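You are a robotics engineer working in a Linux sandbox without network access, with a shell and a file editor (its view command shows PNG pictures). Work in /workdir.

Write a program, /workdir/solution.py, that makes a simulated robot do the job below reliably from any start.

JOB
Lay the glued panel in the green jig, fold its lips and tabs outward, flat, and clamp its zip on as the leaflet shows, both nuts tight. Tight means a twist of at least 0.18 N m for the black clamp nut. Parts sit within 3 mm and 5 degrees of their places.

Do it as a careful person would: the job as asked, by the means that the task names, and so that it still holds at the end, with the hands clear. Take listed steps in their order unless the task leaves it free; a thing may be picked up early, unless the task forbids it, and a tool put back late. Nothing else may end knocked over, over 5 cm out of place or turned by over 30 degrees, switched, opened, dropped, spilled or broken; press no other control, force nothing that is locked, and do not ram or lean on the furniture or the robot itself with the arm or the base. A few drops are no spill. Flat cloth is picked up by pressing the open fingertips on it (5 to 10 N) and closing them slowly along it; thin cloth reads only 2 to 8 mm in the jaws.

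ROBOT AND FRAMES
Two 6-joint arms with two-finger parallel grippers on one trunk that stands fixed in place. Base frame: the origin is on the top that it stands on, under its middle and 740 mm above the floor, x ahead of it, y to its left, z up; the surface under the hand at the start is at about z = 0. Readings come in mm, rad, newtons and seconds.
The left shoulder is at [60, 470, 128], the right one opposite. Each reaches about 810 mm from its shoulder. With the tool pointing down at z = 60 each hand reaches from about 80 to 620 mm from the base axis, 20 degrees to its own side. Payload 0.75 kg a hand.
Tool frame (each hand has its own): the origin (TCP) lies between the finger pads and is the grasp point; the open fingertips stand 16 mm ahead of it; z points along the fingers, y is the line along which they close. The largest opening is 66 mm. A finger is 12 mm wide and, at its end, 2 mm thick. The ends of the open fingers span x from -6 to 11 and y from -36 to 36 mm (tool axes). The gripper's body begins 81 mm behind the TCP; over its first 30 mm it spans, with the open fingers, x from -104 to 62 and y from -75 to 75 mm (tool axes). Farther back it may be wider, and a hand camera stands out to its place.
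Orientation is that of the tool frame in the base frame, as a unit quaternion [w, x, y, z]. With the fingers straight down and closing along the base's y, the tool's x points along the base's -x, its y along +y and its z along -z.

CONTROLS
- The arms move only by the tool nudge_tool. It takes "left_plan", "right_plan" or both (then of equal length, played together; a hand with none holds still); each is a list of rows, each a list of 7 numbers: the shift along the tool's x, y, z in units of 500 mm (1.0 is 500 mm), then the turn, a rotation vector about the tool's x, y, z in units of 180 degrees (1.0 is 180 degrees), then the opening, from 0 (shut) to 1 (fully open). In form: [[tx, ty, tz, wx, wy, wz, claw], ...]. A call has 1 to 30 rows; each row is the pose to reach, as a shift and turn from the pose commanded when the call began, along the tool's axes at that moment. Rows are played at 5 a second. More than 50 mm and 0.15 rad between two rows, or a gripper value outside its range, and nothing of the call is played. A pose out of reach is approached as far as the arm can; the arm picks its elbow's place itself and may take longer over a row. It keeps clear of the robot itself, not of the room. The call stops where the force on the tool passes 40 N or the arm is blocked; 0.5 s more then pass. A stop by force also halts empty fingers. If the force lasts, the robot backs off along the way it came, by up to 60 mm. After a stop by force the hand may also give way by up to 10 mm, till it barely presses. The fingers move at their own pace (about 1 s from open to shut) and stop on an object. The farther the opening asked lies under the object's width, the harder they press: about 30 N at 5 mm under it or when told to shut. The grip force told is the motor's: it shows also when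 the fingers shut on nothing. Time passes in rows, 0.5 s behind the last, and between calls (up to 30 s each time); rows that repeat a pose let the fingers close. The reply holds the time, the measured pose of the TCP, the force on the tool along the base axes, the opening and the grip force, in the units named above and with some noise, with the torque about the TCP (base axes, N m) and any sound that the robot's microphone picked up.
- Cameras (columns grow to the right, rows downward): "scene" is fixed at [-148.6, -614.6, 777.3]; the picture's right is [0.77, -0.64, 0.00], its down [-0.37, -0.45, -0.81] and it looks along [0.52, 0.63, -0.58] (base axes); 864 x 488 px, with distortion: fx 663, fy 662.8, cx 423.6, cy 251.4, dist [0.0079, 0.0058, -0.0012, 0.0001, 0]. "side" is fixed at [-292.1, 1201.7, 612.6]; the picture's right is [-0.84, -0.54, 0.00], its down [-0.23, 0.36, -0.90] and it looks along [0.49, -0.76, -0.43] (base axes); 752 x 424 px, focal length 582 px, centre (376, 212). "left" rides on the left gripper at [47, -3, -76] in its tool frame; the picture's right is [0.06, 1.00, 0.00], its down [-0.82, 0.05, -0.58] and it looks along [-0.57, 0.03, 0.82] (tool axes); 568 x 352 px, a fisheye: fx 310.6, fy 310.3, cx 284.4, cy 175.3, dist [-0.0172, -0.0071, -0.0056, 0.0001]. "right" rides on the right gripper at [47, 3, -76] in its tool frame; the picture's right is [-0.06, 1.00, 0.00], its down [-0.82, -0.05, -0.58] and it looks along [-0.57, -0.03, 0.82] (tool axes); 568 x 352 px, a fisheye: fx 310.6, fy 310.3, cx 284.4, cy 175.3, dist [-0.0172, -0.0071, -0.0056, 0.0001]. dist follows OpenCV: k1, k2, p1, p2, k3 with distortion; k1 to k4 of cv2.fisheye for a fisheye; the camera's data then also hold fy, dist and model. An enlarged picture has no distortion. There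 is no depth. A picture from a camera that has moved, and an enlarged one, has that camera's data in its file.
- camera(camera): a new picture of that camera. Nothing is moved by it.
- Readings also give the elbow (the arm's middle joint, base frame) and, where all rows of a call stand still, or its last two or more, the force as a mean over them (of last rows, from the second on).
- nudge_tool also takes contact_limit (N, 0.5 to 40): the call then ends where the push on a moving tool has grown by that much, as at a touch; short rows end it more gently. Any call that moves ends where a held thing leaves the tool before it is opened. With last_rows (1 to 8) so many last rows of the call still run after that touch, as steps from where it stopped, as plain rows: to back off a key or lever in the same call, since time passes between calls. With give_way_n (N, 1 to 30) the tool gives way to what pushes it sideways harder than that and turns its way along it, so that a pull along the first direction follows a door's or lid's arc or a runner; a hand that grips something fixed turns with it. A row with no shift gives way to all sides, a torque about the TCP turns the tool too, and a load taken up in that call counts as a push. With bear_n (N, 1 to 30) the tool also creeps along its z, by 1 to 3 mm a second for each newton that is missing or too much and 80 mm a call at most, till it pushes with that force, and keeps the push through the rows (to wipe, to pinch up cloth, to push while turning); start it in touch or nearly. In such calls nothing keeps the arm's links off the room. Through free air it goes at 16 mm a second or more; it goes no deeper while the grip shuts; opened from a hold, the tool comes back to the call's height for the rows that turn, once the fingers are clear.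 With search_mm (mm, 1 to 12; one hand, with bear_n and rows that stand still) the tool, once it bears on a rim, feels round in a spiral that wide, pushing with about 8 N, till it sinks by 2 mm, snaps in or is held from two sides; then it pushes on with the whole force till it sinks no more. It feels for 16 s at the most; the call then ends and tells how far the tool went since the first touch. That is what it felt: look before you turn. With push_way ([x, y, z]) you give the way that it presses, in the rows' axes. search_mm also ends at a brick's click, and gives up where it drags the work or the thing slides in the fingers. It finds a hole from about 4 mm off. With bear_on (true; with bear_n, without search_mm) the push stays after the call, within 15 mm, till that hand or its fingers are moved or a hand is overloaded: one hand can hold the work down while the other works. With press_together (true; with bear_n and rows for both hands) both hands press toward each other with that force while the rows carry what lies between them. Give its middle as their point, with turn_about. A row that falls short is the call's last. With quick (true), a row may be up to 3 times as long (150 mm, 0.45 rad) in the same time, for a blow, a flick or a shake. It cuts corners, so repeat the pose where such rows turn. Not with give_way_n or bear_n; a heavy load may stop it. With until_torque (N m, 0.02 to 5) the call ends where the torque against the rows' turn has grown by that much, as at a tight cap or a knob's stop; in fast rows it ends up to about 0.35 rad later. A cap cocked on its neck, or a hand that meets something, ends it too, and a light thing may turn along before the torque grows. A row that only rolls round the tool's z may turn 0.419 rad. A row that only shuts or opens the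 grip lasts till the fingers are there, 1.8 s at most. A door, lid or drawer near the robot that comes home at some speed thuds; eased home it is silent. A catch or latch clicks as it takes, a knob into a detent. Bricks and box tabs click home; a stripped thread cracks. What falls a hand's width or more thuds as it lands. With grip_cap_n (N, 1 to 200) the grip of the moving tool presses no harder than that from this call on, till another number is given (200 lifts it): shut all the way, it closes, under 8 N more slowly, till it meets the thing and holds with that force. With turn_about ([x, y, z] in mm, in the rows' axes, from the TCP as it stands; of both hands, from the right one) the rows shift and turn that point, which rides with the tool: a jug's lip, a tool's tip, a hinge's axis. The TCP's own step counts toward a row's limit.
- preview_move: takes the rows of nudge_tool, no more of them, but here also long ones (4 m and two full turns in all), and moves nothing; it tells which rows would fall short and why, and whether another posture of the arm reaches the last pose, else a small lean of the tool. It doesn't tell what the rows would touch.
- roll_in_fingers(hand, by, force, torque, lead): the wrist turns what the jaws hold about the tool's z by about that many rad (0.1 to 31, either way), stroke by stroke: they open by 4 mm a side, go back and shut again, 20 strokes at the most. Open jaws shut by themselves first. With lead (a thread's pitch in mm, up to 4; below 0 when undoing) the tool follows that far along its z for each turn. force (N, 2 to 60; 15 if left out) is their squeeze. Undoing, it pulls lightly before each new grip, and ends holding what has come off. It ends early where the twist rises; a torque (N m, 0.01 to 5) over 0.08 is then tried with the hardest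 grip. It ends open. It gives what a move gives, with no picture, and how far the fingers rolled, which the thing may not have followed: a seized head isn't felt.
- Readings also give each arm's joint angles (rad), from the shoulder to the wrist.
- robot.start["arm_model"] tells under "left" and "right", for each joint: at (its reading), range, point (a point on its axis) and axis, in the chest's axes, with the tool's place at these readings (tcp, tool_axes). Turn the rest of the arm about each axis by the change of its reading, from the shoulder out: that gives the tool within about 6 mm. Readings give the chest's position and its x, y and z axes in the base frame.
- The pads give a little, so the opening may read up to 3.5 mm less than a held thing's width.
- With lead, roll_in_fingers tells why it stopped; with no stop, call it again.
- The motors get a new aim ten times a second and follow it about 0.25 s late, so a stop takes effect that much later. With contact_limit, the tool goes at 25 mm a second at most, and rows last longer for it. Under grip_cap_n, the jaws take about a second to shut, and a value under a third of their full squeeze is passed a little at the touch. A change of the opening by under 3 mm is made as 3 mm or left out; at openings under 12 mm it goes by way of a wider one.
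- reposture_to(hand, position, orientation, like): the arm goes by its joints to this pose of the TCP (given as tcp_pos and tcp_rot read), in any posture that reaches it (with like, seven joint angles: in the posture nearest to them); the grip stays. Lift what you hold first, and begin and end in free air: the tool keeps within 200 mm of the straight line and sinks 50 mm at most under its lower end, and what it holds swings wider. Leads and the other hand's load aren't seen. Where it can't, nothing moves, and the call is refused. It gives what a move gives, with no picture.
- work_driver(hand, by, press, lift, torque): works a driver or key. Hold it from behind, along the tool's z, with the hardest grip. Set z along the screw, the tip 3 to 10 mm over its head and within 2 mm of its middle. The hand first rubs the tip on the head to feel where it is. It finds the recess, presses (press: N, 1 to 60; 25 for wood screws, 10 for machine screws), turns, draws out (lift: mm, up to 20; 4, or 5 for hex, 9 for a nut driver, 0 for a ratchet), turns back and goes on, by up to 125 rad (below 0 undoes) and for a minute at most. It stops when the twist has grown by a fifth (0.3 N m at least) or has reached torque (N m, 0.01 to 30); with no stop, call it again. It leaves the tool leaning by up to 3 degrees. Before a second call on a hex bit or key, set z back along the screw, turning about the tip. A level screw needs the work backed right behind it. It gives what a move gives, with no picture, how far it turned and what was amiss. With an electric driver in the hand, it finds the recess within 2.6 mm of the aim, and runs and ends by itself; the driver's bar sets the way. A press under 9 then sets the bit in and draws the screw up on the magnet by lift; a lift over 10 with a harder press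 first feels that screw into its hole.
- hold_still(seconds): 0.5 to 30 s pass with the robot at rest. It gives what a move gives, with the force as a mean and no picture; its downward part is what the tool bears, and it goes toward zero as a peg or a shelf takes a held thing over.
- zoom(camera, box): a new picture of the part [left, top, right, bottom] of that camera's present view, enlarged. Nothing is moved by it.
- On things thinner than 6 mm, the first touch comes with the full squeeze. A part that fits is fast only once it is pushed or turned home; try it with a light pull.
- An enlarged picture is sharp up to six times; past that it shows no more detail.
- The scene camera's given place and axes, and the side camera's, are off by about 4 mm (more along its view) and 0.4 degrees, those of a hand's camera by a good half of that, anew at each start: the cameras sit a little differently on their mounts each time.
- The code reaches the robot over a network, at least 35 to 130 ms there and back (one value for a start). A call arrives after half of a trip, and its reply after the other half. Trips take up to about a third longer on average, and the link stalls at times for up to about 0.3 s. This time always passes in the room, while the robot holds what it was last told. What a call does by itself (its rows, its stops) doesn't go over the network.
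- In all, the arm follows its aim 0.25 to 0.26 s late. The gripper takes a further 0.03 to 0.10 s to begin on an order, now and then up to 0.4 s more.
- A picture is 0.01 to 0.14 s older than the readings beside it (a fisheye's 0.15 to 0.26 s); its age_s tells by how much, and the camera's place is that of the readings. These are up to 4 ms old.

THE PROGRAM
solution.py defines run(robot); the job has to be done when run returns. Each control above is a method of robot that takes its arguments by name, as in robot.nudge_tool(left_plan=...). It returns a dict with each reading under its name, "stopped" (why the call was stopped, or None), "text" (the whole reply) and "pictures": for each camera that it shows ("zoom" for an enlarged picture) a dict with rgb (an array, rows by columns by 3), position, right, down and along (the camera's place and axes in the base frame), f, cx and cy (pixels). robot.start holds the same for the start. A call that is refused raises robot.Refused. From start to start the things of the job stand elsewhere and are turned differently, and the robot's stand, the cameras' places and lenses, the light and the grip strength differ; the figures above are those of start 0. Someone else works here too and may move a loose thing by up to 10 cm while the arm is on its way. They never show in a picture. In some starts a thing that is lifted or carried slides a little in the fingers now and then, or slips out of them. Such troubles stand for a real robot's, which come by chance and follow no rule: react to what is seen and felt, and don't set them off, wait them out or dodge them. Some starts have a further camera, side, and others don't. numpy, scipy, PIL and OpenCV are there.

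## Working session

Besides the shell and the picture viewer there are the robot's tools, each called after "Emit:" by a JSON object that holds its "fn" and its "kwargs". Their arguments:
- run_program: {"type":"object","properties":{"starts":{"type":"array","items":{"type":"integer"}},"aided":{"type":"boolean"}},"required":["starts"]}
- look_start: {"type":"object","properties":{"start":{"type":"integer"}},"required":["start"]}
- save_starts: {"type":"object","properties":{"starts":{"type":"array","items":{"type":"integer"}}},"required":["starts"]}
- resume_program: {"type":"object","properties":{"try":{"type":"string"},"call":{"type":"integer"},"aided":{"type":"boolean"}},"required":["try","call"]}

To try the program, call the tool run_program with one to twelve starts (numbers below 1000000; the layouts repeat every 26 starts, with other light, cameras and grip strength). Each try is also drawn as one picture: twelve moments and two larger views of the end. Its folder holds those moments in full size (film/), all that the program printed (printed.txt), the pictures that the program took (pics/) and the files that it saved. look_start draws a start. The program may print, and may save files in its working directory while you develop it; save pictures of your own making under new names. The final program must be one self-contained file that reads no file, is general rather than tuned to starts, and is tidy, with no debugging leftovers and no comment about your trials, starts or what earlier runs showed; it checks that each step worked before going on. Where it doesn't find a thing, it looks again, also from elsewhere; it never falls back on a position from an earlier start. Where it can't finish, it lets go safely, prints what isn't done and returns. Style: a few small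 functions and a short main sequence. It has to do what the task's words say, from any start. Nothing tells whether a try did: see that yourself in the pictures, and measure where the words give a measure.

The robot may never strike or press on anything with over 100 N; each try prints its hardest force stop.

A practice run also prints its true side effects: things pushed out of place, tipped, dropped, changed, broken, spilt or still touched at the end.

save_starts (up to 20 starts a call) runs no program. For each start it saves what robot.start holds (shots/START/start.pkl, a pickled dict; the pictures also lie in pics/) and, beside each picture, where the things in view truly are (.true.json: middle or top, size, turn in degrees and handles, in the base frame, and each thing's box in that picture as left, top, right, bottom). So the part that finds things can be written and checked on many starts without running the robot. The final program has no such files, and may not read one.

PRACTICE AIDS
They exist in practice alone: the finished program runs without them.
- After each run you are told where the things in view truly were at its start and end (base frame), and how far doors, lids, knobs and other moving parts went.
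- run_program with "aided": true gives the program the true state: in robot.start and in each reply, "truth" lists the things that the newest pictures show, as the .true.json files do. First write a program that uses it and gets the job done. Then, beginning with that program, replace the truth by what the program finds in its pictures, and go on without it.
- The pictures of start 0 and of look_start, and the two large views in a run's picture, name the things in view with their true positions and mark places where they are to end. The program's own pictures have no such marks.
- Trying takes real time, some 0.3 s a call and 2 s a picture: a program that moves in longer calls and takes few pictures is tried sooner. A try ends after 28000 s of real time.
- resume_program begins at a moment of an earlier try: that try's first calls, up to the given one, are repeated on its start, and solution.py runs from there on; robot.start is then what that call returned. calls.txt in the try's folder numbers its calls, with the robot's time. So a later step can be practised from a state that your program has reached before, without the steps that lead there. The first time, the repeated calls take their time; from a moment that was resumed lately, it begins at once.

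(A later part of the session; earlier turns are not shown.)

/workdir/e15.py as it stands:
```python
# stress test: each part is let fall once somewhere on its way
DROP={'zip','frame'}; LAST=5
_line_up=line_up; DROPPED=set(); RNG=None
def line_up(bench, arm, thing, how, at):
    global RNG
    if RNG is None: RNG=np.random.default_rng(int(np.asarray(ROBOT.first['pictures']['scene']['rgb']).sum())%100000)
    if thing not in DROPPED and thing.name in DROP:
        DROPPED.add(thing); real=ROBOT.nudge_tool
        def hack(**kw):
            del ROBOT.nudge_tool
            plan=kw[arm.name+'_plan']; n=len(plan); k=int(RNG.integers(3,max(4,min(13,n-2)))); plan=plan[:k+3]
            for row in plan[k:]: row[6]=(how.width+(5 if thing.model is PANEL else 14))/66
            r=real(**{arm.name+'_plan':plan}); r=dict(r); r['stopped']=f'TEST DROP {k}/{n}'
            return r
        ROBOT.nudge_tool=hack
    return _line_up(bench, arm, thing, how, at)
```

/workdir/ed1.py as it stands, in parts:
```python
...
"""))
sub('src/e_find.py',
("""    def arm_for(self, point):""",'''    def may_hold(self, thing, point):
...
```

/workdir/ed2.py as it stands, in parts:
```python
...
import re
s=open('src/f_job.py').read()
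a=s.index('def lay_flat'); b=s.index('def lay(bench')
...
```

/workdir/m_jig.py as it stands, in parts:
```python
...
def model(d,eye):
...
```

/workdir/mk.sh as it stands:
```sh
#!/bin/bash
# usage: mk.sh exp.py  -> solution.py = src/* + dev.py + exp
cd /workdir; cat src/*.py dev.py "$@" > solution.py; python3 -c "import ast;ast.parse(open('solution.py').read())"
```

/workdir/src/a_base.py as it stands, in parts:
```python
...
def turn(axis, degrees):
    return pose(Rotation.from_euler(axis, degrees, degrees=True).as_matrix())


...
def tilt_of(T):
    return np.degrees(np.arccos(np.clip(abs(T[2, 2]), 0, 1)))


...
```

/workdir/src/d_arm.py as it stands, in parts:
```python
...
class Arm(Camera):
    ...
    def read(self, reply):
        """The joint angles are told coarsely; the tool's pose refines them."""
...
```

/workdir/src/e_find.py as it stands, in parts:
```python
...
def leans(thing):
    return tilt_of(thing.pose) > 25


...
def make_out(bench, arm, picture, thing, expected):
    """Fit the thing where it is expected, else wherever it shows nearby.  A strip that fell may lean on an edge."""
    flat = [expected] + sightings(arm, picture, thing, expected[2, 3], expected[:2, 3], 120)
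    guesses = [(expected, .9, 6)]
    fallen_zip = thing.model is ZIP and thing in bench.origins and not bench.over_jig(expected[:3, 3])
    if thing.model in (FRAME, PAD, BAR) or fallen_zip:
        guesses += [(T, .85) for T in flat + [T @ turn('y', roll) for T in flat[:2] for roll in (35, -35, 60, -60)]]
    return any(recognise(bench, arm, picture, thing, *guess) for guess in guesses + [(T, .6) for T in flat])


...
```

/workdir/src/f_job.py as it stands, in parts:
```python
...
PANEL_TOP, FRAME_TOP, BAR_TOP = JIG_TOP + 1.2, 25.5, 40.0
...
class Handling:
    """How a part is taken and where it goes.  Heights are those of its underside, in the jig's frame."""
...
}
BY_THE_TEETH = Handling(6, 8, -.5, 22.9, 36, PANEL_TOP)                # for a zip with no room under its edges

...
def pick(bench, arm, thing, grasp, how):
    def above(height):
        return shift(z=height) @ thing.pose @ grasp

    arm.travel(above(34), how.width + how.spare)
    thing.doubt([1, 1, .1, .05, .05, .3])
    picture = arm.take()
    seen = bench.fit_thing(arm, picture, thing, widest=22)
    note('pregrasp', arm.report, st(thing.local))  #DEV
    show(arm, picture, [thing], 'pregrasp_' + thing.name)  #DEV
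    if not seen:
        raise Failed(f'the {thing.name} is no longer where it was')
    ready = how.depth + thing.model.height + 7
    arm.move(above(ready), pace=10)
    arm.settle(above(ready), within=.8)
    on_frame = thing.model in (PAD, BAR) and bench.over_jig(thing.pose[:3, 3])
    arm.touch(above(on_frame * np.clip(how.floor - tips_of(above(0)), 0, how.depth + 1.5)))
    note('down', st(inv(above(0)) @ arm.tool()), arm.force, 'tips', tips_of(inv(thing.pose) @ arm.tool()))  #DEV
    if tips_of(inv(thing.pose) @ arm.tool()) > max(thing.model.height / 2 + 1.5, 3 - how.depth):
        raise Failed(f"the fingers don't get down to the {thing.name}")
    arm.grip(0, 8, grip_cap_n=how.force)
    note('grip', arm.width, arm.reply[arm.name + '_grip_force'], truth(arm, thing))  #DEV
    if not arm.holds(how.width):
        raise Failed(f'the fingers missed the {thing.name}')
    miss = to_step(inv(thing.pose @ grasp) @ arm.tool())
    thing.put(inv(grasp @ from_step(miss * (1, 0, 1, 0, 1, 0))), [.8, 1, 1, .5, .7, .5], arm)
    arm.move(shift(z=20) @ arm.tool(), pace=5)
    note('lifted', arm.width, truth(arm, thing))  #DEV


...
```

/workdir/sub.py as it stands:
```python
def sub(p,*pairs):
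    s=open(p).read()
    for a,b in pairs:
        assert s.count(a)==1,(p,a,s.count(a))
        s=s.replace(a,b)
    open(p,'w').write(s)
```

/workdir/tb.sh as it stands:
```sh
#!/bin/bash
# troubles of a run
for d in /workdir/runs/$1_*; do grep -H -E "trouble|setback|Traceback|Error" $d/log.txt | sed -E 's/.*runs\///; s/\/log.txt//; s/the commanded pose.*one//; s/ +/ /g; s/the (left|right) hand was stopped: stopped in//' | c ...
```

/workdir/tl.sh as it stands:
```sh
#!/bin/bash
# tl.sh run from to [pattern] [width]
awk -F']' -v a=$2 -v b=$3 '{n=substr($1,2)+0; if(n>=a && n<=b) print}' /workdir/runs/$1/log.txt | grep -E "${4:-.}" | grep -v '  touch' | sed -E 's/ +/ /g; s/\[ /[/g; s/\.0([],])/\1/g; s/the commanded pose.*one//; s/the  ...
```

```bash
cd /workdir && ./tl.sh 079_start247 156 180 '.' 150 | head -50; ls runs/079_start247/*frame*.jpg | head -12
```

```text
[156] trouble TEST DROP 10/23 47.5 TRUE [336, -51, 25] y-39.0 t36 [0, 51]
[161] recognise frame left 0.1 10/214 e2/32 s0.07 False [341.62 37.91 14.01 0. 0. 22.98]
[161] recognise frame left 1.1 13/214 e3/32 s-0.07 False [341.61 37.9 13.96 0. 0.01 22.98]
[161] recognise frame left 1.7 20/214 e10/32 s0.03 False [341.95 38.06 14.03 -6.94 34.53 22.21]
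[161] recognise frame left 1.6 13/214 e4/32 s-0.08 False [341.82 37.98 14.17 7.15 -34.52 22.2 ]
[161] recognise frame left 3.2 16/214 e0/32 s-0.07 False [344.07 39.17 14.79 -11.64 59.22 20.8 ]
[161] recognise frame left 5.7 18/214 e8/32 s0.10 False [344.56 38.87 14.17 11.88 -59.16 20.7 ]
[161] recognise frame left 1.1 13/214 e3/32 s-0.07 False [341.61 37.9 13.96 0. 0.01 22.98]
[163] recognise frame scene 22.4 168/214 e21/32 s0.15 True [338.06 -47.84 23.98 5.26 -7.23 46.36]
[163] recognise frame scene 13.2 115/214 e3/32 s0.22 False [322.86 -19.7 14.62 0.02 0.01 44.98]
[163] recognise frame scene 19.3 133/214 e0/32 s0.28 False [362.88 -59.58 14.62 -0.01 -0. 44.99]
[163] recognise frame scene 14.9 105/214 e2/32 s0.35 False [380.22 -79.68 14.31 -0.02 -0.01 45. ]
[163] recognise frame scene 10.1 104/214 e4/32 s0.22 False [302.73 0.16 14.27 0.01 0. 44.99]
[163] recognise frame scene 11.3 85/214 e0/32 s0.34 False [400.14 -97.24 14.39 -0.02 -0.01 45. ]
[163] recognise frame scene 4.1 91/214 e6/32 s0.59 False [322.51 -59.98 14. -0. -0. 45. ]
[163] recognise frame scene 1.6 57/214 e14/32 s0.10 False [259.97 125.07 14.13 0. -0. -0. ]
[165] recognise frame right 11.7 169/214 e6/32 s0.15 False [338.82 -48.56 23.4 0.02 0.11 46.25]
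[165] recognise frame right 5.1 155/214 e6/32 s0.14 False [338.57 -47.87 23.79 -0.04 0.06 46.3 ]
[165] recognise frame right 4.4 155/214 e6/32 s0.15 False [333.28 -43.04 24.16 0. -0. 49.98]
[165] recognise frame right 7.4 140/214 e1/32 s0.14 False [313.35 -25.89 23.75 0.01 -0.01 49.96]
[165] recognise frame right 7.2 154/214 e6/32 s0.13 False [353.46 -60.43 22.87 0.01 -0. 49.98]
[165] recognise frame right 8.9 110/214 e1/32 s0.17 False [375.8 -78.1 24.12 0. -0. 49.99]
[165] recognise frame right 8.5 145/214 e8/32 s0.02 False [336.87 -49.83 22.47 -13.79 33.29 45.03]
[165] recognise frame right 9.1 197/214 e23/32 s0.14 False [338.56 -47.78 23.6 14.06 -32.82 44.84]
[165] recognise frame right 17.0 89/214 e6/32 s-0.07 False [337.95 -48.22 22.91 -23.54 56.96 41.92]
[165] recognise frame right 15.7 197/214 e23/32 s0.15 False [339.18 -47.05 24.04 23.64 -56.41 40.62]
[165] recognise frame right 8.2 145/214 e7/32 s0.06 False [332.21 -44.03 23.63 -15.32 32.71 48.63]
[165] recognise frame right 6.3 196/214 e23/32 s0.14 False [333.18 -43.11 24.53 15.26 -32.73 48.38]
[165] recognise frame right 3.0 23/214 e3/32 s-0.11 False [332.54 -42.99 24.01 -25.98 56.1 45.39]
[165] recognise frame right 11.5 196/214 e23/32 s0.14 False [333.35 -42.84 24.82 25.88 -55.97 44.06]
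[165] recognise frame right 5.1 155/214 e6/32 s0.14 False [338.57 -47.87 23.79 -0.04 0.06 46.29]
[165] recognise frame right 4.4 156/214 e6/32 s0.14 False [333.28 -43.04 24.16 0. -0. 49.98]
[165] recognise frame right 7.4 140/214 e1/32 s0.15 False [313.34 -25.89 23.75 0.01 -0.01 49.96]
[165] recognise frame right 7.2 155/214 e6/32 s0.13 False [353.45 -60.43 22.88 0.01 -0. 49.98]
[165] recognise frame right 8.9 109/214 e1/32 s0.17 False [375.8 -78.11 24.12 0. -0. 49.99]
[168] recognise frame left 8.0 56/214 e16/32 s0.11 True [255.3 125.39 26.27 -5.16 -0.48 -0.46]
[170] recognise frame left 0.6 51/214 e8/32 s-0.03 False [255.28 125.39 26.27 0. 0. -0.44]
[170] recognise frame left 2.4 56/214 e15/32 s0.02 False [255.31 125.4 26.29 0. 0. -0.43]
[170] recognise frame left 2.2 57/214 e15/32 s0.02 False [257.86 117.91 26.31 -0. -0. 0. ]
[170] recognise frame left 6.6 49/214 e10/32 s0.02 False [258.18 125.42 28.18 0.16 35. -0.3 ]
[170] recognise frame left 1.5 51/214 e8/32 s0.01 False [254.59 125.37 26.08 -0.17 -35. -0.42]
[170] recognise frame left 2.5 44/214 e3/32 s0.04 False [258. 125.35 27.64 0.23 60. -0.41]
[170] recognise frame left 2.5 63/214 e17/32 s-0.01 False [254.74 125.47 27.45 -0.19 -60. -0.37]
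[170] recognise frame left 6.5 51/214 e11/32 s0.04 False [261.27 117.83 29.64 -0. 35. -0.02]
[170] recognise frame left 1.6 52/214 e8/32 s-0.02 False [257.53 117.94 26.09 -0.01 -35. -0.01]
[170] recognise frame left 4.0 45/214 e4/32 s0.02 False [262.7 117.92 27.8 0.01 60. -0.04]
[170] recognise frame left 3.1 65/214 e17/32 s-0.01 False [257.17 117.9 28.03 0.02 -60. 0.05]
[170] recognise frame left 2.4 56/214 e15/32 s0.02 False [255.31 125.4 26.29 0. 0. -0.43]
[170] recognise frame left 2.2 57/214 e15/32 s0.02 False [257.86 117.91 26.31 -0. -0. 0. ]
[172] recognise frame left 0.0 59/167 e10/16 s0.00 True [309.24 123.89 14.06 -0.15 -0.03 0.04]
runs/079_start247/138_examine_frame.jpg
runs/079_start247/140_pregrasp_frame.jpg
runs/079_start247/161_examine_frame.jpg
runs/079_start247/165_examine_frame.jpg
runs/079_start247/170_examine_frame.jpg
runs/079_start247/192_examine_frame.jpg
runs/079_start247/224_examine_frame.jpg
runs/079_start247/229_examine_frame.jpg
runs/079_start247/281_examine_frame.jpg
runs/079_start247/286_examine_frame.jpg
runs/079_start247/292_examine_frame.jpg
```

```bash
cd /workdir && python3 - <<'E'
from sub import sub
sub('src/e_find.py',("""        guesses += [(T, .85) for T in flat + [T @ turn('y', roll) for T in flat[:2] for roll in (35, -35, 60, -60)]]
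""","""        guesses += [(T, .85) for T in flat]
        guesses += [(T @ turn('y', roll), .8) for T in flat[:2] for roll in (35, -35, 60, -60)]
"""))
s=open('e15.py').read()
s=s.replace("k=int(RNG.integers(3,max(4,min(13,n-2))));","k=int(RNG.integers(3,max(4,min(13,n-2)))); k=KS.get((round(ROBOT.first['truth'][[t['name'] for t in ROBOT.first['truth']].index('black zip')]['centre'][0]),thing.name),k);")
s+="KS={(317,'zip'):7,(360,'zip'):5,(223,'zip'):4,(300,'frame'):11,(360,'frame'):10}\n"
open('e16.py','w').write(s)
E
./mk.sh e16.py
```

```text
(no output)
```

Emit:
{"fn": "run_program", "kwargs": {"starts": [235,236,237,247], "aided": true}}

```text
start 235: the program ran to its end; ended at 583 s after 300 calls; force stops 0; side effects: none; picture: runs/080_start235/film.png
truly, at the start (base frame, mm): glued purse panel middle [335.0, 416.0, 15.0], turned -88.0 degrees; black zip middle [317.0, -147.0, 17.0], turned 34.0 degrees; white stiffener frame middle [354.0, -202.0, 15.0], turned 34.0 degrees; red press pad middle [439.0, 149.0, 17.0], turned -91.0 degrees; press bar middle [503.0, 148.0, 18.0], turned -91.0 degrees; black clamp nut middle [133.0, 341.0, 8.0], turned 90.0 degrees; black clamp nut middle [582.0, 373.0, 8.0], turned -56.0 degrees; letter e type middle [388.0, -467.0, 20.0], turned -90.0 degrees; letter r type middle [388.0, -511.0, 20.0], turned 90.0 degrees; letter t type middle [442.0, -489.0, 20.0], turned -90.0 degrees; letter m type middle [442.0, -533.0, 20.0], turned -90.0 degrees; slotted plate middle [370.0, -365.0, 17.0], turned 0.0 degrees; type board middle [415.0, -555.0, 5.0], turned -90.0 degrees; plate rest middle [370.0, -365.0, 7.0], turned -90.0 degrees; leaflet middle [609.0, -555.0, 133.0], turned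 -90.0 degrees; lower window lip middle [359.0, 416.0, 19.0], turned to 68.0 degrees (shut 0.0, open 110.0)
truly, at the end (base frame, mm): glued purse panel middle [305.0, 115.0, 21.0], turned -90.0 degrees; black zip middle [335.0, 115.0, 25.0], turned -90.0 degrees; white stiffener frame middle [335.0, 116.0, 24.0], turned 90.0 degrees; red press pad middle [439.0, 149.0, 17.0], turned -91.0 degrees; press bar middle [503.0, 148.0, 18.0], turned -91.0 degrees; black clamp nut middle [133.0, 341.0, 8.0], turned 90.0 degrees; black clamp nut middle [582.0, 373.0, 8.0], turned -56.0 degrees; letter e type middle [388.0, -467.0, 20.0], turned -90.0 degrees; letter r type middle [388.0, -511.0, 20.0], turned 90.0 degrees; panel rest middle [335.0, 416.0, 7.0], turned -88.0 degrees; slotted plate middle [370.0, -365.0, 17.0], turned 0.0 degrees; plate rest middle [370.0, -365.0, 7.0], turned -90.0 degrees; letter t type middle [442.0, -489.0, 20.0], turned -90.0 degrees; letter m type middle [442.0, -533.0, 20.0], turned -90.0 degrees; type board middle [415.0, -555.0, 5.0], turned -90.0 degrees; leaflet middle [609.0, -555.0, 133.0], turned -90.0 degrees
truly, parts that move: lower window lip turns from 0 (shut) to 110 (open) degrees: 68 at the start, -0 to 68 on the way, -0 at the end; upper window lip turns from 0 (shut) to 110 (open) degrees: 68 at the start, -0 to 68 on the way, -0 at the end; second end tab turns from 0 (shut) to 110 (open) degrees: 68 at the start, -0 to 68 on the way, -0 at the end; first end tab turns from 0 (shut) to 110 (open) degrees: 68 at the start, -0 to 68 on the way, -0 at the end

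start 236: the program ran to its end; ended at 504 s after 258 calls; force stops 0; side effects: none; picture: runs/080_start236/film.png
truly, at the start (base frame, mm): glued purse panel middle [298.0, 412.0, 15.0], turned -76.0 degrees; black zip middle [300.0, -128.0, 17.0], turned -7.0 degrees; white stiffener frame middle [292.0, -194.0, 15.0], turned -7.0 degrees; red press pad middle [438.0, 115.0, 17.0], turned -90.0 degrees; press bar middle [502.0, 115.0, 18.0], turned -90.0 degrees; black clamp nut middle [482.0, 475.0, 8.0], turned 19.0 degrees; black clamp nut middle [471.0, 389.0, 8.0], turned 16.0 degrees; zip rest middle [296.0, -161.0, 7.0], turned -97.0 degrees; bar rest middle [470.0, 115.0, 7.0], turned -90.0 degrees; lower window lip middle [321.0, 418.0, 19.0], turned to 68.0 degrees (shut 0.0, open 110.0); upper window lip middle [334.0, 421.0, 19.0], turned to 68.0 degrees (shut 0.0, open 110.0); panel rest middle [298.0, 412.0, 7.0], turned -76.0 degrees; first end tab middle [306.0, 503.0, 18.0], turned to 68.0 degrees (shut 0.0, open 110.0); leaflet middle [633.0, 70.0, 133.0], turned -90.0 degrees; slotted plate middle [370.0, -365.0, 17.0], turned 0.0 degrees; plate rest middle [370.0, -365.0, 7.0], turned -90.0 degrees
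truly, at the end (base frame, mm): glued purse panel middle [305.0, 114.0, 21.0], turned -90.0 degrees; black zip middle [335.0, 114.0, 25.0], turned -90.0 degrees; white stiffener frame middle [294.0, -22.0, 21.0], turned -95.0 degrees; red press pad middle [438.0, 115.0, 17.0], turned -90.0 degrees; press bar middle [502.0, 115.0, 18.0], turned -90.0 degrees; black clamp nut middle [482.0, 475.0, 8.0], turned 19.0 degrees; black clamp nut middle [471.0, 389.0, 8.0], turned 16.0 degrees; panel rest middle [298.0, 412.0, 7.0], turned -76.0 degrees; letter e type middle [388.0, -467.0, 20.0], turned -90.0 degrees; letter r type middle [388.0, -511.0, 20.0], turned 90.0 degrees; slotted plate middle [370.0, -365.0, 17.0], turned 0.0 degrees; letter t type middle [442.0, -489.0, 20.0], turned -90.0 degrees; plate rest middle [370.0, -365.0, 7.0], turned -90.0 degrees; letter m type middle [442.0, -533.0, 20.0], turned -90.0 degrees; type board middle [415.0, -555.0, 5.0], turned -90.0 degrees; leaflet middle [609.0, -555.0, 133.0], turned -90.0 degrees
truly, parts that move: lower window lip turns from 0 (shut) to 110 (open) degrees: 68 at the start, -0 to 68 on the way, -0 at the end; upper window lip turns from 0 (shut) to 110 (open) degrees: 68 at the start, -0 to 68 on the way, -0 at the end; first end tab turns from 0 (shut) to 110 (open) degrees: 68 at the start, -0 to 68 on the way, -0 at the end; second end tab turns from 0 (shut) to 110 (open) degrees: 68 at the start, -0 to 68 on the way, -0 at the end
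NOT DONE lay the frame

start 237: the program ran to its end; ended at 467 s after 251 calls; force stops 0; side effects: none; picture: runs/080_start237/film.png
truly, at the start (base frame, mm): glued purse panel middle [319.0, 402.0, 15.0], turned -91.0 degrees; black zip middle [223.0, -78.0, 17.0], turned -23.0 degrees; white stiffener frame middle [197.0, -139.0, 15.0], turned -23.0 degrees; red press pad middle [428.0, 98.0, 17.0], turned -91.0 degrees; press bar middle [492.0, 97.0, 18.0], turned -91.0 degrees; black clamp nut middle [426.0, 416.0, 8.0], turned 67.0 degrees; black clamp nut middle [444.0, 296.0, 8.0], turned 142.0 degrees; zip rest middle [210.0, -108.0, 7.0], turned -113.0 degrees; bar rest middle [460.0, 98.0, 7.0], turned -91.0 degrees; lower window lip middle [343.0, 402.0, 19.0], turned to 68.0 degrees (shut 0.0, open 110.0); upper window lip middle [357.0, 401.0, 19.0], turned to 68.0 degrees (shut 0.0, open 110.0); panel rest middle [319.0, 402.0, 7.0], turned -91.0 degrees; first end tab middle [351.0, 487.0, 18.0], turned to 68.0 degrees (shut 0.0, open 110.0); leaflet middle [634.0, 149.0, 133.0], turned -88.0 degrees; slotted plate middle [370.0, -365.0, 17.0], turned 0.0 degrees; plate rest middle [370.0, -365.0, 7.0], turned -90.0 degrees
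truly, at the end (base frame, mm): glued purse panel middle [305.0, 115.0, 21.0], turned -90.0 degrees; black zip middle [335.0, 116.0, 25.0], turned -90.0 degrees; white stiffener frame middle [336.0, 115.0, 24.0], turned -90.0 degrees; red press pad middle [428.0, 98.0, 17.0], turned -91.0 degrees; press bar middle [492.0, 97.0, 18.0], turned -91.0 degrees; black clamp nut middle [426.0, 416.0, 8.0], turned 67.0 degrees; black clamp nut middle [444.0, 296.0, 8.0], turned 142.0 degrees; letter e type middle [388.0, -467.0, 20.0], turned -90.0 degrees; panel rest middle [319.0, 402.0, 7.0], turned -91.0 degrees; letter r type middle [388.0, -511.0, 20.0], turned 90.0 degrees; slotted plate middle [370.0, -365.0, 17.0], turned 0.0 degrees; plate rest middle [370.0, -365.0, 7.0], turned -90.0 degrees; letter t type middle [442.0, -489.0, 20.0], turned -90.0 degrees; letter m type middle [442.0, -533.0, 20.0], turned -90.0 degrees; type board middle [415.0, -555.0, 5.0], turned -90.0 degrees; leaflet middle [609.0, -555.0, 133.0], turned -90.0 degrees
truly, parts that move: lower window lip turns from 0 (shut) to 110 (open) degrees: 68 at the start, -0 to 68 on the way, -0 at the end; upper window lip turns from 0 (shut) to 110 (open) degrees: 68 at the start, -0 to 68 on the way, -0 at the end; first end tab turns from 0 (shut) to 110 (open) degrees: 68 at the start, -0 to 68 on the way, -0 at the end; second end tab turns from 0 (shut) to 110 (open) degrees: 68 at the start, -0 to 68 on the way, -0 at the end

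start 247: the program ran to its end; ended at 587 s after 310 calls; force stops 0; side effects: none; picture: runs/080_start247/film.png
truly, at the start (base frame, mm): glued purse panel middle [262.0, 396.0, 15.0], turned -81.0 degrees; black zip middle [360.0, -141.0, 17.0], turned -4.0 degrees; white stiffener frame middle [355.0, -207.0, 15.0], turned -4.0 degrees; red press pad middle [436.0, 108.0, 17.0], turned -91.0 degrees; press bar middle [500.0, 107.0, 18.0], turned -91.0 degrees; black clamp nut middle [382.0, 466.0, 8.0], turned -14.0 degrees; black clamp nut middle [451.0, 340.0, 8.0], turned 118.0 degrees; zip rest middle [358.0, -174.0, 7.0], turned -94.0 degrees; bar rest middle [468.0, 107.0, 7.0], turned -91.0 degrees; second end tab middle [306.0, 315.0, 18.0], turned to 68.0 degrees (shut 0.0, open 110.0); upper window lip middle [299.0, 401.0, 19.0], turned to 68.0 degrees (shut 0.0, open 110.0); lower window lip middle [286.0, 399.0, 19.0], turned to 68.0 degrees (shut 0.0, open 110.0); panel rest middle [262.0, 396.0, 7.0], turned -81.0 degrees; leaflet middle [638.0, 122.0, 133.0], turned -88.0 degrees; slotted plate middle [370.0, -365.0, 17.0], turned 0.0 degrees; plate rest middle [370.0, -365.0, 7.0], turned -90.0 degrees
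truly, at the end (base frame, mm): glued purse panel middle [304.0, 114.0, 21.0], turned -90.0 degrees; black zip middle [336.0, 114.0, 25.0], turned -90.0 degrees; white stiffener frame middle [336.0, 115.0, 24.0], turned -90.0 degrees; red press pad middle [436.0, 108.0, 17.0], turned -91.0 degrees; press bar middle [500.0, 107.0, 18.0], turned -91.0 degrees; black clamp nut middle [382.0, 466.0, 8.0], turned -14.0 degrees; black clamp nut middle [451.0, 340.0, 8.0], turned 118.0 degrees; letter e type middle [388.0, -467.0, 20.0], turned -90.0 degrees; letter r type middle [388.0, -511.0, 20.0], turned 90.0 degrees; panel rest middle [262.0, 396.0, 7.0], turned -81.0 degrees; slotted plate middle [370.0, -365.0, 17.0], turned 0.0 degrees; letter t type middle [442.0, -489.0, 20.0], turned -90.0 degrees; plate rest middle [370.0, -365.0, 7.0], turned -90.0 degrees; letter m type middle [442.0, -533.0, 20.0], turned -90.0 degrees; type board middle [415.0, -555.0, 5.0], turned -90.0 degrees; leaflet middle [609.0, -555.0, 133.0], turned -90.0 degrees
truly, parts that move: second end tab turns from 0 (shut) to 110 (open) degrees: 68 at the start, -0 to 68 on the way, -0 at the end; upper window lip turns from 0 (shut) to 110 (open) degrees: 68 at the start, -0 to 68 on the way, -0 at the end; lower window lip turns from 0 (shut) to 110 (open) degrees: 68 at the start, -0 to 68 on the way, 0.1 at the end; first end tab turns from 0 (shut) to 110 (open) degrees: 68 at the start, -0 to 68 on the way, -0 at the end
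```

```bash
cd /workdir && ./tb.sh 080 | cut -c1-170 | head -60; grep -H "leaning" runs/080*/log.txt | cut -c1-150
```

```text
080_start235:[99] trouble the right hand was stopped: TEST DROP 7/29 44.3 TRUE [304.0, -83.0, 3.0] y12.0 t0 [0.0, 5.0]
080_start235:[114] trouble the fingers missed the zip 0.0 TRUE [304.0, -81.0, 3.0] y13.0 t0 [0.0, 5.0]
080_start235:[131] trouble  row 5 (right hand): the held thing left the tool; 0.0 TRUE [319.0, -77.0, 3.0] y12.0 t0 [0.0, 5.0]
080_start235:[146] trouble the fingers missed the zip 0.4 TRUE [320.0, -77.0, 3.0] y12.0 t0 [0.0, 5.0]
080_start235:[161] trouble  row 6 (right hand): the held thing left the tool; 0.0 TRUE [331.0, -83.0, 6.0] y17.0 t12 [0.0, 11.0]
080_start235:[179] trouble the fingers don't get down to the zip 42.5 TRUE [331.0, -83.0, 6.0] y17.0 t12 [0.0, 11.0]
080_start235:[194] trouble the fingers missed the zip 0.0 TRUE [331.0, -83.0, 3.0] y17.0 t0 [0.0, 5.0]
080_start235:[253] trouble the right hand was stopped: TEST DROP 5/29 48.2 TRUE [338.0, -162.0, 15.0] y16.0 t0 [14.0, 16.0]
080_start236:[97] trouble the right hand was stopped: TEST DROP 3/23 44.5 TRUE [302.0, -122.0, 17.0] y-10.0 t0 [14.0, 19.0]
080_start236:[162] trouble the right hand was stopped: TEST DROP 11/23 47.6 TRUE [305.0, -9.0, 30.0] y-62.0 t26 [21.0, 38.0]
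080_start236:[196] setback  row 5 (right hand): the held thing left the tool; 
080_start236:[226] setback  row 4 (right hand): the held thing left the tool; 
080_start236:[252] setback  row 3 (right hand): the held thing left the tool; 
080_start237:[101] trouble the left hand was stopped: TEST DROP 4/20 44.5 TRUE [225.0, -66.0, 17.0] y-26.0 t0 [14.0, 19.0]
080_start237:[163] trouble the right hand was stopped: TEST DROP 7/19 48.3 TRUE [246.0, -40.0, 21.0] y-48.0 t1 [19.0, 23.0]
080_start237:[188] trouble  row 4 (left hand): the held thing left the tool; 13.4 TRUE [246.0, -39.0, 21.0] y-48.0 t0 [20.0, 22.0]
080_start237:[204] trouble  row 6 (left hand): the held thing left the tool; 2.1 TRUE [250.0, -31.0, 21.0] y-50.0 t0 [20.0, 22.0]
080_start247:[96] trouble the right hand was stopped: TEST DROP 5/23 44.5 TRUE [354.0, -92.0, 3.0] y-10.0 t0 [0.0, 5.0]
080_start247:[116] trouble  row 3 (right hand): the held thing left the tool; 0.0 TRUE [354.0, -90.0, 3.0] y-10.0 t0 [0.0, 5.0]
080_start247:[208] trouble the right hand was stopped: TEST DROP 10/23 47.5 TRUE [333.0, -52.0, 25.0] y-35.0 t37 [0.0, 50.0]
080_start247:[267] trouble the fingers don't get down to the frame 47.2 TRUE [327.0, -61.0, 16.0] y-28.0 t14 [0.0, 32.0]
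runs/080_start236/log.txt:[195] leaning grip 32.3 21.257672976039917 TRUE [310.0, -8.0, 30.0] y-71.0 t29 [20.0, 40.0]
runs/080_start236/log.txt:[225] leaning grip 10.7 31.40499594829066 TRUE [299.0, -14.0, 29.0] y-77.0 t29 [18.0, 41.0]
runs/080_start236/log.txt:[251] leaning grip 14.3 32.813782881631845 TRUE [291.0, -20.0, 30.0] y-97.0 t30 [18.0, 41.0]
runs/080_start247/log.txt:[231] leaning grip 0.0 30.950434813533462 TRUE [327.0, -61.0, 16.0] y-28.0 t14 [0.0, 32.0]
runs/080_start247/log.txt:[233] leaning carried 0.0 TRUE [327.0, -61.0, 16.0] y-28.0 t14 [0.0, 32.0]
runs/080_start247/log.txt:[244] leaning released 14.994501610928207 TRUE [327.0, -61.0, 16.0] y-28.0 t14 [0.0, 32.0]
runs/080_start247/log.txt:[245] leaning swept TRUE [327.0, -61.0, 16.0] y-28.0 t14 [0.0, 32.0]
```

```bash
cd /workdir && ./tl.sh 080_start235 100 230 'grasp|down|grip|lifted|trouble|in hand|lowered|released|seated' 200 | head -50; ./tl.sh 080_start236 162 200 'True|grasp|leaning' 160
```

```text
[105] grasp zip right -45 -90 10 30
[107] pregrasp 0.1 40/40 e11/11 s-0.00 [305.24 -86.79 -0.01 -0. 0. 101.88]
[113] down [-0.92 1.7 -0.73 -0.09 -0.1 -0.18] [-4. -5.9 -0.5] tips 1.054143196964592
[114] grip 0.0 0.2 TRUE [304, -81, 3] y13.0 t0 [0, 5]
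[114] trouble the fingers missed the zip 0.0 TRUE [304, -81, 3] y13.0 t0 [0, 5]
[118] grasp zip right -30 -90 15 30
[120] pregrasp 0.2 45/45 e12/12 s0.02 [304.96 -84.31 -0.02 -0. -0.01 102.63]
[128] down [-0.43 -0.93 -1.08 0.03 0.01 -0.12] [-4.9 -6.7 -1. ] tips 1.433825814125667
[129] grip 5.4 8.1 TRUE [304, -81, 3] y13.0 t0 [0, 6]
[130] lifted 5.4 TRUE [305, -81, 22] y13.0 t0 [20, 25]
[131] trouble  row 5 (right hand): the held thing left the tool;  0.0 TRUE [319, -77, 3] y12.0 t0 [0, 5]
[135] grasp zip right -45 -90 10 30
[137] pregrasp 0.1 47/47 e9/9 s0.00 [319.94 -80.69 -0.01 0. -0. 102.14]
[145] down [-1.53 0.2 -1.05 -0.02 -0.26 0.16] [-2.1 -2. -1.2] tips 1.2629721185055
[146] grip 0.4 0.1 TRUE [320, -77, 3] y12.0 t0 [0, 5]
[146] trouble the fingers missed the zip 0.4 TRUE [320, -77, 3] y12.0 t0 [0, 5]
[150] grasp zip right -30 -90 15 30
[152] pregrasp 0.0 45/45 e11/11 s0.01 [320.39 -80.5 -0.02 -0.01 0. 102.09]
[158] down [-0.63 -0.32 -1.25 -0.15 -0.21 0.08] [2.8 3.3 0.3] tips 1.5269857471871902
[159] grip 5.4 7.6 TRUE [320, -76, 3] y12.0 t0 [0, 5]
[160] lifted 5.4 TRUE [320, -77, 20] y12.0 t0 [17, 23]
[161] trouble  row 6 (right hand): the held thing left the tool;  0.0 TRUE [331, -83, 6] y17.0 t12 [0, 11]
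[167] grasp zip right -45 -90 10 30
[169] pregrasp 1.2 59/68 e5/12 s-0.16 [332.36 -86.66 3.51 -4.92 3.75 107.02]
[179] down [3.65 -2.33 -14.71 -0.39 0.16 -0.49] [-5.1 -7.3 6.2] tips 8.628733828211272
[179] trouble the fingers don't get down to the zip 42.5 TRUE [331, -83, 6] y17.0 t12 [0, 11]
[183] grasp zip right -30 -90 15 30
[185] pregrasp 0.7 43/48 e5/10 s-0.15 [332.07 -87.09 3.44 -4.83 3.49 107.03]
[193] down [-0.45 0.55 1.62 -0.25 -0.19 -0.13] [-3.9 -4.8 0. ] tips -1.1958511071411504
[194] grip 0.0 0.0 TRUE [331, -83, 3] y17.0 t0 [0, 5]
[194] trouble the fingers missed the zip 0.0 TRUE [331, -83, 3] y17.0 t0 [0, 5]
[198] grasp zip right -15 -90 20 30
[200] pregrasp 0.1 50/50 e12/12 s0.01 [331.56 -86.69 -0.01 -0. -0. 107.23]
[206] down [0.55 -0.05 -0.58 -0.19 0.17 -0.11] [3.4 3.7 2.4] tips 1.2494670369733232
[207] grip 5.4 7.8 TRUE [331, -83, 3] y17.0 t0 [0, 5]
[208] lifted 5.4 TRUE [331, -83, 21] y17.0 t0 [17, 24]
[210] in hand 1.0 0.1 17/17 e0/0 s0.01 [15.55 -0.19 23.41 116.18 116.22 20.86] in jig [-1.13 -1.85 48.77 -0.36 -0.1 -0.02] TRUE [334, 113, 51] y-90.0 t0 [48, 54]
[218] in hand 1.0 0.1 17/17 e0/0 s0.01 [15.64 -0.16 23.17 115.9 115.83 21.41] in jig [-0.71 -0.13 37. -0.58 0.23 0.34] TRUE [335, 115, 39] y-90.0 t0 [36, 42]
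[225] lowered [-0.71 -1.19 25.74 0.14 0.33 0.14] [-5.1 -7. -3.2] TRUE [335, 114, 28] y-90.0 t1 [25, 30]
[226] released TRUE [335, 114, 25] y-90.0 t0 [23, 28]
[167] recognise frame left 1.8 73/75 e16/16 s-0.11 True [302.94 -8.94 18.33 5.06 -26.46 28.89]
[170] recognise frame left 2.9 202/214 e29/32 s-0.11 True [300.37 -4.42 28.38 7.13 -27.1 28.53]
[195] leaning grip 32.3 21.257672976039917 TRUE [310, -8, 30] y-71.0 t29 [20, 40]
```

```bash
cd /workdir && python3 - <<'E'
from sub import sub
sub('src/e_find.py',("return tilt_of(thing.pose) > 25","return tilt_of(thing.pose) > 33"))
sub('src/f_job.py',("BY_THE_TEETH = Handling(6, 8, -.5, 22.9, 36, PANEL_TOP)                #","BY_THE_TEETH = Handling(6, 15, 2, 22.9, 36, PANEL_TOP)                 #"),
("max(thing.model.height / 2 + 1.5, 3 - how.depth)","max(thing.model.height / 2 + 1.5, 3)"))
E
./mk.sh e16.py
```

```text
(no output)
```

Emit:
{"fn": "run_program", "kwargs": {"starts": [235,236,247], "aided": true}}

```text
start 235: the program ran to its end; ended at 399 s after 206 calls; force stops 0; side effects: none; picture: runs/081_start235/film.png
truly, at the start (base frame, mm): glued purse panel middle [335.0, 416.0, 15.0], turned -88.0 degrees; black zip middle [317.0, -147.0, 17.0], turned 34.0 degrees; white stiffener frame middle [354.0, -202.0, 15.0], turned 34.0 degrees; red press pad middle [439.0, 149.0, 17.0], turned -91.0 degrees; press bar middle [503.0, 148.0, 18.0], turned -91.0 degrees; black clamp nut middle [133.0, 341.0, 8.0], turned 90.0 degrees; black clamp nut middle [582.0, 373.0, 8.0], turned -56.0 degrees; letter e type middle [388.0, -467.0, 20.0], turned -90.0 degrees; letter r type middle [388.0, -511.0, 20.0], turned 90.0 degrees; letter t type middle [442.0, -489.0, 20.0],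 turned -90.0 degrees; letter m type middle [442.0, -533.0, 20.0], turned -90.0 degrees; slotted plate middle [370.0, -365.0, 17.0], turned 0.0 degrees; type board middle [415.0, -555.0, 5.0], turned -90.0 degrees; plate rest middle [370.0, -365.0, 7.0], turned -90.0 degrees; leaflet middle [609.0, -555.0, 133.0], turned -90.0 degrees; lower window lip middle [359.0, 416.0, 19.0], turned to 68.0 degrees (shut 0.0, open 110.0)
truly, at the end (base frame, mm): glued purse panel middle [306.0, 114.0, 21.0], turned -90.0 degrees; black zip middle [335.0, 115.0, 25.0], turned -90.0 degrees; white stiffener frame middle [334.0, 115.0, 24.0], turned 90.0 degrees; red press pad middle [439.0, 149.0, 17.0], turned -91.0 degrees; press bar middle [503.0, 148.0, 18.0], turned -91.0 degrees; black clamp nut middle [133.0, 341.0, 8.0], turned 90.0 degrees; black clamp nut middle [582.0, 373.0, 8.0], turned -56.0 degrees; letter e type middle [388.0, -467.0, 20.0], turned -90.0 degrees; letter r type middle [388.0, -511.0, 20.0], turned 90.0 degrees; panel rest middle [335.0, 416.0, 7.0], turned -88.0 degrees; slotted plate middle [370.0, -365.0, 17.0], turned 0.0 degrees; plate rest middle [370.0, -365.0, 7.0], turned -90.0 degrees; letter t type middle [442.0, -489.0, 20.0], turned -90.0 degrees; letter m type middle [442.0, -533.0, 20.0], turned -90.0 degrees; type board middle [415.0, -555.0, 5.0], turned -90.0 degrees; leaflet middle [609.0, -555.0, 133.0], turned -90.0 degrees
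truly, parts that move: lower window lip turns from 0 (shut) to 110 (open) degrees: 68 at the start, -0 to 68 on the way, -0 at the end; upper window lip turns from 0 (shut) to 110 (open) degrees: 68 at the start, -0 to 68 on the way, -0 at the end; second end tab turns from 0 (shut) to 110 (open) degrees: 68 at the start, -0 to 68 on the way, -0 at the end; first end tab turns from 0 (shut) to 110 (open) degrees: 68 at the start, -0 to 68 on the way, -0 at the end

start 236: the program ran to its end; ended at 1209 s after 603 calls; force stops 0; side effects: none; picture: runs/081_start236/film.png
truly, at the start (base frame, mm): glued purse panel middle [298.0, 412.0, 15.0], turned -76.0 degrees; black zip middle [300.0, -128.0, 17.0], turned -7.0 degrees; white stiffener frame middle [292.0, -194.0, 15.0], turned -7.0 degrees; red press pad middle [438.0, 115.0, 17.0], turned -90.0 degrees; press bar middle [502.0, 115.0, 18.0], turned -90.0 degrees; black clamp nut middle [482.0, 475.0, 8.0], turned 19.0 degrees; black clamp nut middle [471.0, 389.0, 8.0], turned 16.0 degrees; zip rest middle [296.0, -161.0, 7.0], turned -97.0 degrees; bar rest middle [470.0, 115.0, 7.0], turned -90.0 degrees; lower window lip middle [321.0, 418.0, 19.0], turned to 68.0 degrees (shut 0.0, open 110.0); upper window lip middle [334.0, 421.0, 19.0], turned to 68.0 degrees (shut 0.0, open 110.0); panel rest middle [298.0, 412.0, 7.0], turned -76.0 degrees; first end tab middle [306.0, 503.0, 18.0], turned to 68.0 degrees (shut 0.0, open 110.0); leaflet middle [633.0, 70.0, 133.0], turned -90.0 degrees; slotted plate middle [370.0, -365.0, 17.0], turned 0.0 degrees; plate rest middle [370.0, -365.0, 7.0], turned -90.0 degrees
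truly, at the end (base frame, mm): glued purse panel middle [305.0, 115.0, 21.0], turned -90.0 degrees; black zip middle [335.0, 115.0, 25.0], turned -90.0 degrees; white stiffener frame middle [301.0, -12.0, 29.0], turned -78.0 degrees; red press pad middle [438.0, 115.0, 17.0], turned -90.0 degrees; press bar middle [502.0, 115.0, 18.0], turned -90.0 degrees; black clamp nut middle [482.0, 475.0, 8.0], turned 19.0 degrees; black clamp nut middle [471.0, 389.0, 8.0], turned 16.0 degrees; panel rest middle [298.0, 412.0, 7.0], turned -76.0 degrees; letter e type middle [388.0, -467.0, 20.0], turned -90.0 degrees; letter r type middle [388.0, -511.0, 20.0], turned 90.0 degrees; slotted plate middle [370.0, -365.0, 17.0], turned 0.0 degrees; plate rest middle [370.0, -365.0, 7.0], turned -90.0 degrees; letter t type middle [442.0, -489.0, 20.0], turned -90.0 degrees; letter m type middle [442.0, -533.0, 20.0], turned -90.0 degrees; type board middle [415.0, -555.0, 5.0], turned -90.0 degrees; leaflet middle [609.0, -555.0, 133.0], turned -90.0 degrees
truly, parts that move: lower window lip turns from 0 (shut) to 110 (open) degrees: 68 at the start, -0 to 68 on the way, -0 at the end; upper window lip turns from 0 (shut) to 110 (open) degrees: 68 at the start, -0 to 68 on the way, -0 at the end; first end tab turns from 0 (shut) to 110 (open) degrees: 68 at the start, -0 to 68 on the way, -0 at the end; second end tab turns from 0 (shut) to 110 (open) degrees: 68 at the start, -0 to 68 on the way, -0 at the end
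NOT DONE lay the frame

start 247: the program ran to its end; ended at 501 s after 269 calls; force stops 0; side effects: none; picture: runs/081_start247/film.png
truly, at the start (base frame, mm): glued purse panel middle [262.0, 396.0, 15.0], turned -81.0 degrees; black zip middle [360.0, -141.0, 17.0], turned -4.0 degrees; white stiffener frame middle [355.0, -207.0, 15.0], turned -4.0 degrees; red press pad middle [436.0, 108.0, 17.0], turned -91.0 degrees; press bar middle [500.0, 107.0, 18.0], turned -91.0 degrees; black clamp nut middle [382.0, 466.0, 8.0], turned -14.0 degrees; black clamp nut middle [451.0, 340.0, 8.0], turned 118.0 degrees; zip rest middle [358.0, -174.0, 7.0], turned -94.0 degrees; bar rest middle [468.0, 107.0, 7.0], turned -91.0 degrees; second end tab middle [306.0, 315.0, 18.0], turned to 68.0 degrees (shut 0.0, open 110.0); upper window lip middle [299.0, 401.0, 19.0], turned to 68.0 degrees (shut 0.0, open 110.0); lower window lip middle [286.0, 399.0, 19.0], turned to 68.0 degrees (shut 0.0, open 110.0); panel rest middle [262.0, 396.0, 7.0], turned -81.0 degrees; leaflet middle [638.0, 122.0, 133.0], turned -88.0 degrees; slotted plate middle [370.0, -365.0, 17.0], turned 0.0 degrees; plate rest middle [370.0, -365.0, 7.0], turned -90.0 degrees
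truly, at the end (base frame, mm): glued purse panel middle [305.0, 115.0, 21.0], turned -90.0 degrees; black zip middle [335.0, 114.0, 25.0], turned -90.0 degrees; white stiffener frame middle [335.0, 115.0, 24.0], turned -90.0 degrees; red press pad middle [436.0, 108.0, 17.0], turned -91.0 degrees; press bar middle [500.0, 107.0, 18.0], turned -91.0 degrees; black clamp nut middle [382.0, 466.0, 8.0], turned -14.0 degrees; black clamp nut middle [451.0, 340.0, 8.0], turned 118.0 degrees; panel rest middle [262.0, 396.0, 7.0], turned -81.0 degrees; letter e type middle [388.0, -467.0, 20.0], turned -90.0 degrees; letter r type middle [388.0, -511.0, 20.0], turned 90.0 degrees; slotted plate middle [370.0, -365.0, 17.0], turned 0.0 degrees; plate rest middle [370.0, -365.0, 7.0], turned -90.0 degrees; letter t type middle [442.0, -489.0, 20.0], turned -90.0 degrees; letter m type middle [442.0, -533.0, 20.0], turned -90.0 degrees; type board middle [415.0, -555.0, 5.0], turned -90.0 degrees; leaflet middle [609.0, -555.0, 133.0], turned -90.0 degrees
truly, parts that move: second end tab turns from 0 (shut) to 110 (open) degrees: 68 at the start, -0 to 68 on the way, -0 at the end; upper window lip turns from 0 (shut) to 110 (open) degrees: 68 at the start, -0 to 68 on the way, -0 at the end; lower window lip turns from 0 (shut) to 110 (open) degrees: 68 at the start, -0 to 68 on the way, -0 at the end; first end tab turns from 0 (shut) to 110 (open) degrees: 68 at the start, -0 to 68 on the way, -0 at the end
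```

```bash
cd /workdir && ./tb.sh 081 | cut -c1-150 | head -24; ./tl.sh 081_start236 160 260 'True|grasp|down|grip|leaning' 160 | head -30; grep -H -E "leaning" runs/081*/log.txt | cut -c1-150
```

```text
081_start235:[99] trouble the right hand was stopped: TEST DROP 7/30 44.3 TRUE [317.0, -115.0, 13.0] y23.0 t5 [0.0, 26.0]
081_start235:[160] trouble the right hand was stopped: TEST DROP 5/29 47.5 TRUE [339.0, -148.0, 15.0] y16.0 t0 [14.0, 16.0]
081_start236:[106] trouble the right hand was stopped: TEST DROP 3/24 44.5 TRUE [299.0, -128.0, 17.0] y-7.0 t0 [14.0, 19.0]
081_start236:[168] trouble the right hand was stopped: TEST DROP 11/23 47.6 TRUE [306.0, -12.0, 30.0] y-62.0 t26 [21.0, 38.0]
081_start236:[191] trouble the fingers missed the frame 0.0 TRUE [307.0, -11.0, 30.0] y-62.0 t26 [21.0, 38.0]
081_start236:[205] trouble the fingers missed the frame 0.0 TRUE [313.0, -9.0, 30.0] y-77.0 t26 [21.0, 38.0]
081_start236:[220] trouble the fingers missed the frame 0.0 TRUE [313.0, -9.0, 30.0] y-77.0 t26 [21.0, 38.0]
081_start236:[233] trouble the fingers missed the frame 0.0 TRUE [313.0, -9.0, 30.0] y-77.0 t26 [21.0, 38.0]
081_start236:[249] trouble the fingers missed the frame 0.0 TRUE [313.0, -9.0, 30.0] y-77.0 t26 [21.0, 38.0]
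081_start236:[269] trouble the fingers missed the frame 0.0 TRUE [313.0, -9.0, 30.0] y-77.0 t26 [21.0, 38.0]
081_start236:[284] trouble the fingers missed the frame 10.2 TRUE [303.0, -12.0, 30.0] y-78.0 t25 [22.0, 39.0]
081_start236:[302] trouble the fingers missed the frame 0.0 TRUE [304.0, -11.0, 30.0] y-78.0 t26 [21.0, 38.0]
081_start236:[304] setback the frame can't be brought to its place
081_start236:[322] trouble the fingers missed the frame 0.7 TRUE [305.0, -11.0, 30.0] y-78.0 t26 [21.0, 38.0]
081_start236:[337] trouble the fingers missed the frame 0.0 TRUE [306.0, -11.0, 30.0] y-77.0 t26 [21.0, 38.0]
081_start236:[352] trouble the fingers missed the frame 0.0 TRUE [306.0, -11.0, 30.0] y-77.0 t26 [21.0, 38.0]
081_start236:[369] trouble the fingers don't get down to the frame 47.5 TRUE [306.0, -11.0, 30.0] y-77.0 t26 [21.0, 38.0]
081_start236:[388] trouble the fingers missed the frame 0.0 TRUE [307.0, -11.0, 30.0] y-77.0 t26 [21.0, 38.0]
081_start236:[403] trouble the fingers don't get down to the frame 48.7 TRUE [307.0, -11.0, 30.0] y-77.0 t26 [21.0, 38.0]
081_start236:[415] trouble the fingers don't get down to the frame 48.1 TRUE [307.0, -11.0, 30.0] y-77.0 t26 [21.0, 38.0]
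081_start236:[430] trouble the fingers missed the frame 0.2 TRUE [308.0, -10.0, 30.0] y-75.0 t26 [21.0, 38.0]
081_start236:[447] trouble the fingers missed the frame 0.0 TRUE [308.0, -10.0, 30.0] y-75.0 t26 [21.0, 38.0]
081_start236:[449] setback the frame can't be brought to its place
081_start236:[466] trouble the fingers missed the frame 0.1 TRUE [308.0, -10.0, 30.0] y-75.0 t26 [21.0, 38.0]
[165] down [-0.4 1.18 -1.12 -0.05 0.19 -0.21] [-2.9 -2.9 -2.6] tips -3.965267924601891
[166] grip 33.5 6.2 TRUE [292, -192, 15] y-6.0 t0 [14, 16]
[173] recognise frame left 2.2 109/116 e16/16 s-0.08 True [303.98 -11.33 19.43 5.15 -24.54 28.5 ]
[176] recognise frame left 2.5 205/214 e32/32 s-0.09 True [301.34 -6.92 28.41 6.62 -26.53 28.44]
[176] grasp frame left 0 -90 0 30
[178] pregrasp 1.6 128/129 e15/16 s-0.12 [301.32 -7.02 28.81 6.92 -26.27 28.25]
[190] down [-1.2 4.25 -5.61 -0.06 -0.72 -0.06] [-0.3 2. -3. ] tips 0.5255006106754188
[191] grip 0.0 0.3 TRUE [307, -11, 30] y-62.0 t26 [21, 38]
[195] recognise frame left 0.7 209/214 e32/32 s-0.09 True [301.83 -6.74 28.36 6.74 -26.95 28.35]
[195] grasp frame left 0 -90 0 30
[197] pregrasp 1.4 122/122 e16/16 s-0.10 [301.85 -6.66 28.93 7.02 -26.74 28.19]
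[204] down [-0.43 2.69 -6.17 -0.19 -0.52 0.29] [0.3 2. -0.7] tips 1.1115491695129371
[205] grip 0.0 21.4 TRUE [313, -9, 30] y-77.0 t26 [21, 38]
[209] recognise frame left 0.8 171/179 e24/24 s-0.02 True [307.7 -4.39 28.23 3.45 -26.64 13.23]
[209] grasp frame left -30 -90 0 30
[211] pregrasp 1.9 95/97 e14/16 s-0.11 [307.67 -3.89 28.47 3.06 -26.39 13.37]
[219] down [0.32 3.18 -5.83 -0.31 -0.25 0.38] [0.7 -0.5 -0.2] tips 0.8044685965269096
[220] grip 0.0 21.9 TRUE [313, -9, 30] y-77.0 t26 [21, 38]
[224] recognise frame left 0.9 198/214 e31/32 s-0.08 True [307.88 -4.13 28.51 3.05 -25.87 13.37]
[224] grasp frame left 30 -90 0 30
[226] pregrasp 0.5 159/159 e16/16 s-0.10 [307.7 -3.99 28.77 3.16 -25.91 13.37]
[232] down [-1.05 3.08 -6.84 -0.31 -1.03 0.07] [2.7 -13.3 4. ] tips 1.7202606023088407
[233] grip 0.0 4.5 TRUE [313, -9, 30] y-77.0 t26 [21, 38]
[237] recognise frame left 0.7 195/214 e32/32 s-0.06 True [307.88 -4.07 28.33 2.97 -26.45 13.37]
[237] grasp frame left -30 -90 0 30
[239] pregrasp 0.8 96/96 e16/16 s-0.10 [307.68 -4.02 28.68 3.19 -26.08 13.41]
[248] down [-1.03 2.97 -5.96 -0.27 -0.52 0.23] [-2.6 11. -2.7] tips 0.898727359259972
[249] grip 0.0 21.5 TRUE [313, -9, 30] y-77.0 t26 [21, 38]
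[253] recognise frame left 0.8 214/214 e32/32 s-0.05 True [307.97 -4.2 28.11 2.96 -26.22 13.4 ]
[253] grasp frame left 0 -90 0 30
runs/081_start247/log.txt:[190] leaning grip 0.0 31.21554497491337 TRUE [329.0, -62.0, 16.0] y-28.0 t14 [0.0, 31.0]
runs/081_start247/log.txt:[192] leaning carried 0.0 TRUE [329.0, -62.0, 16.0] y-28.0 t14 [0.0, 31.0]
runs/081_start247/log.txt:[204] leaning released 15.081578966003104 TRUE [329.0, -62.0, 16.0] y-28.0 t14 [0.0, 31.0]
runs/081_start247/log.txt:[205] leaning swept TRUE [329.0, -62.0, 16.0] y-28.0 t14 [0.0, 31.0]
```

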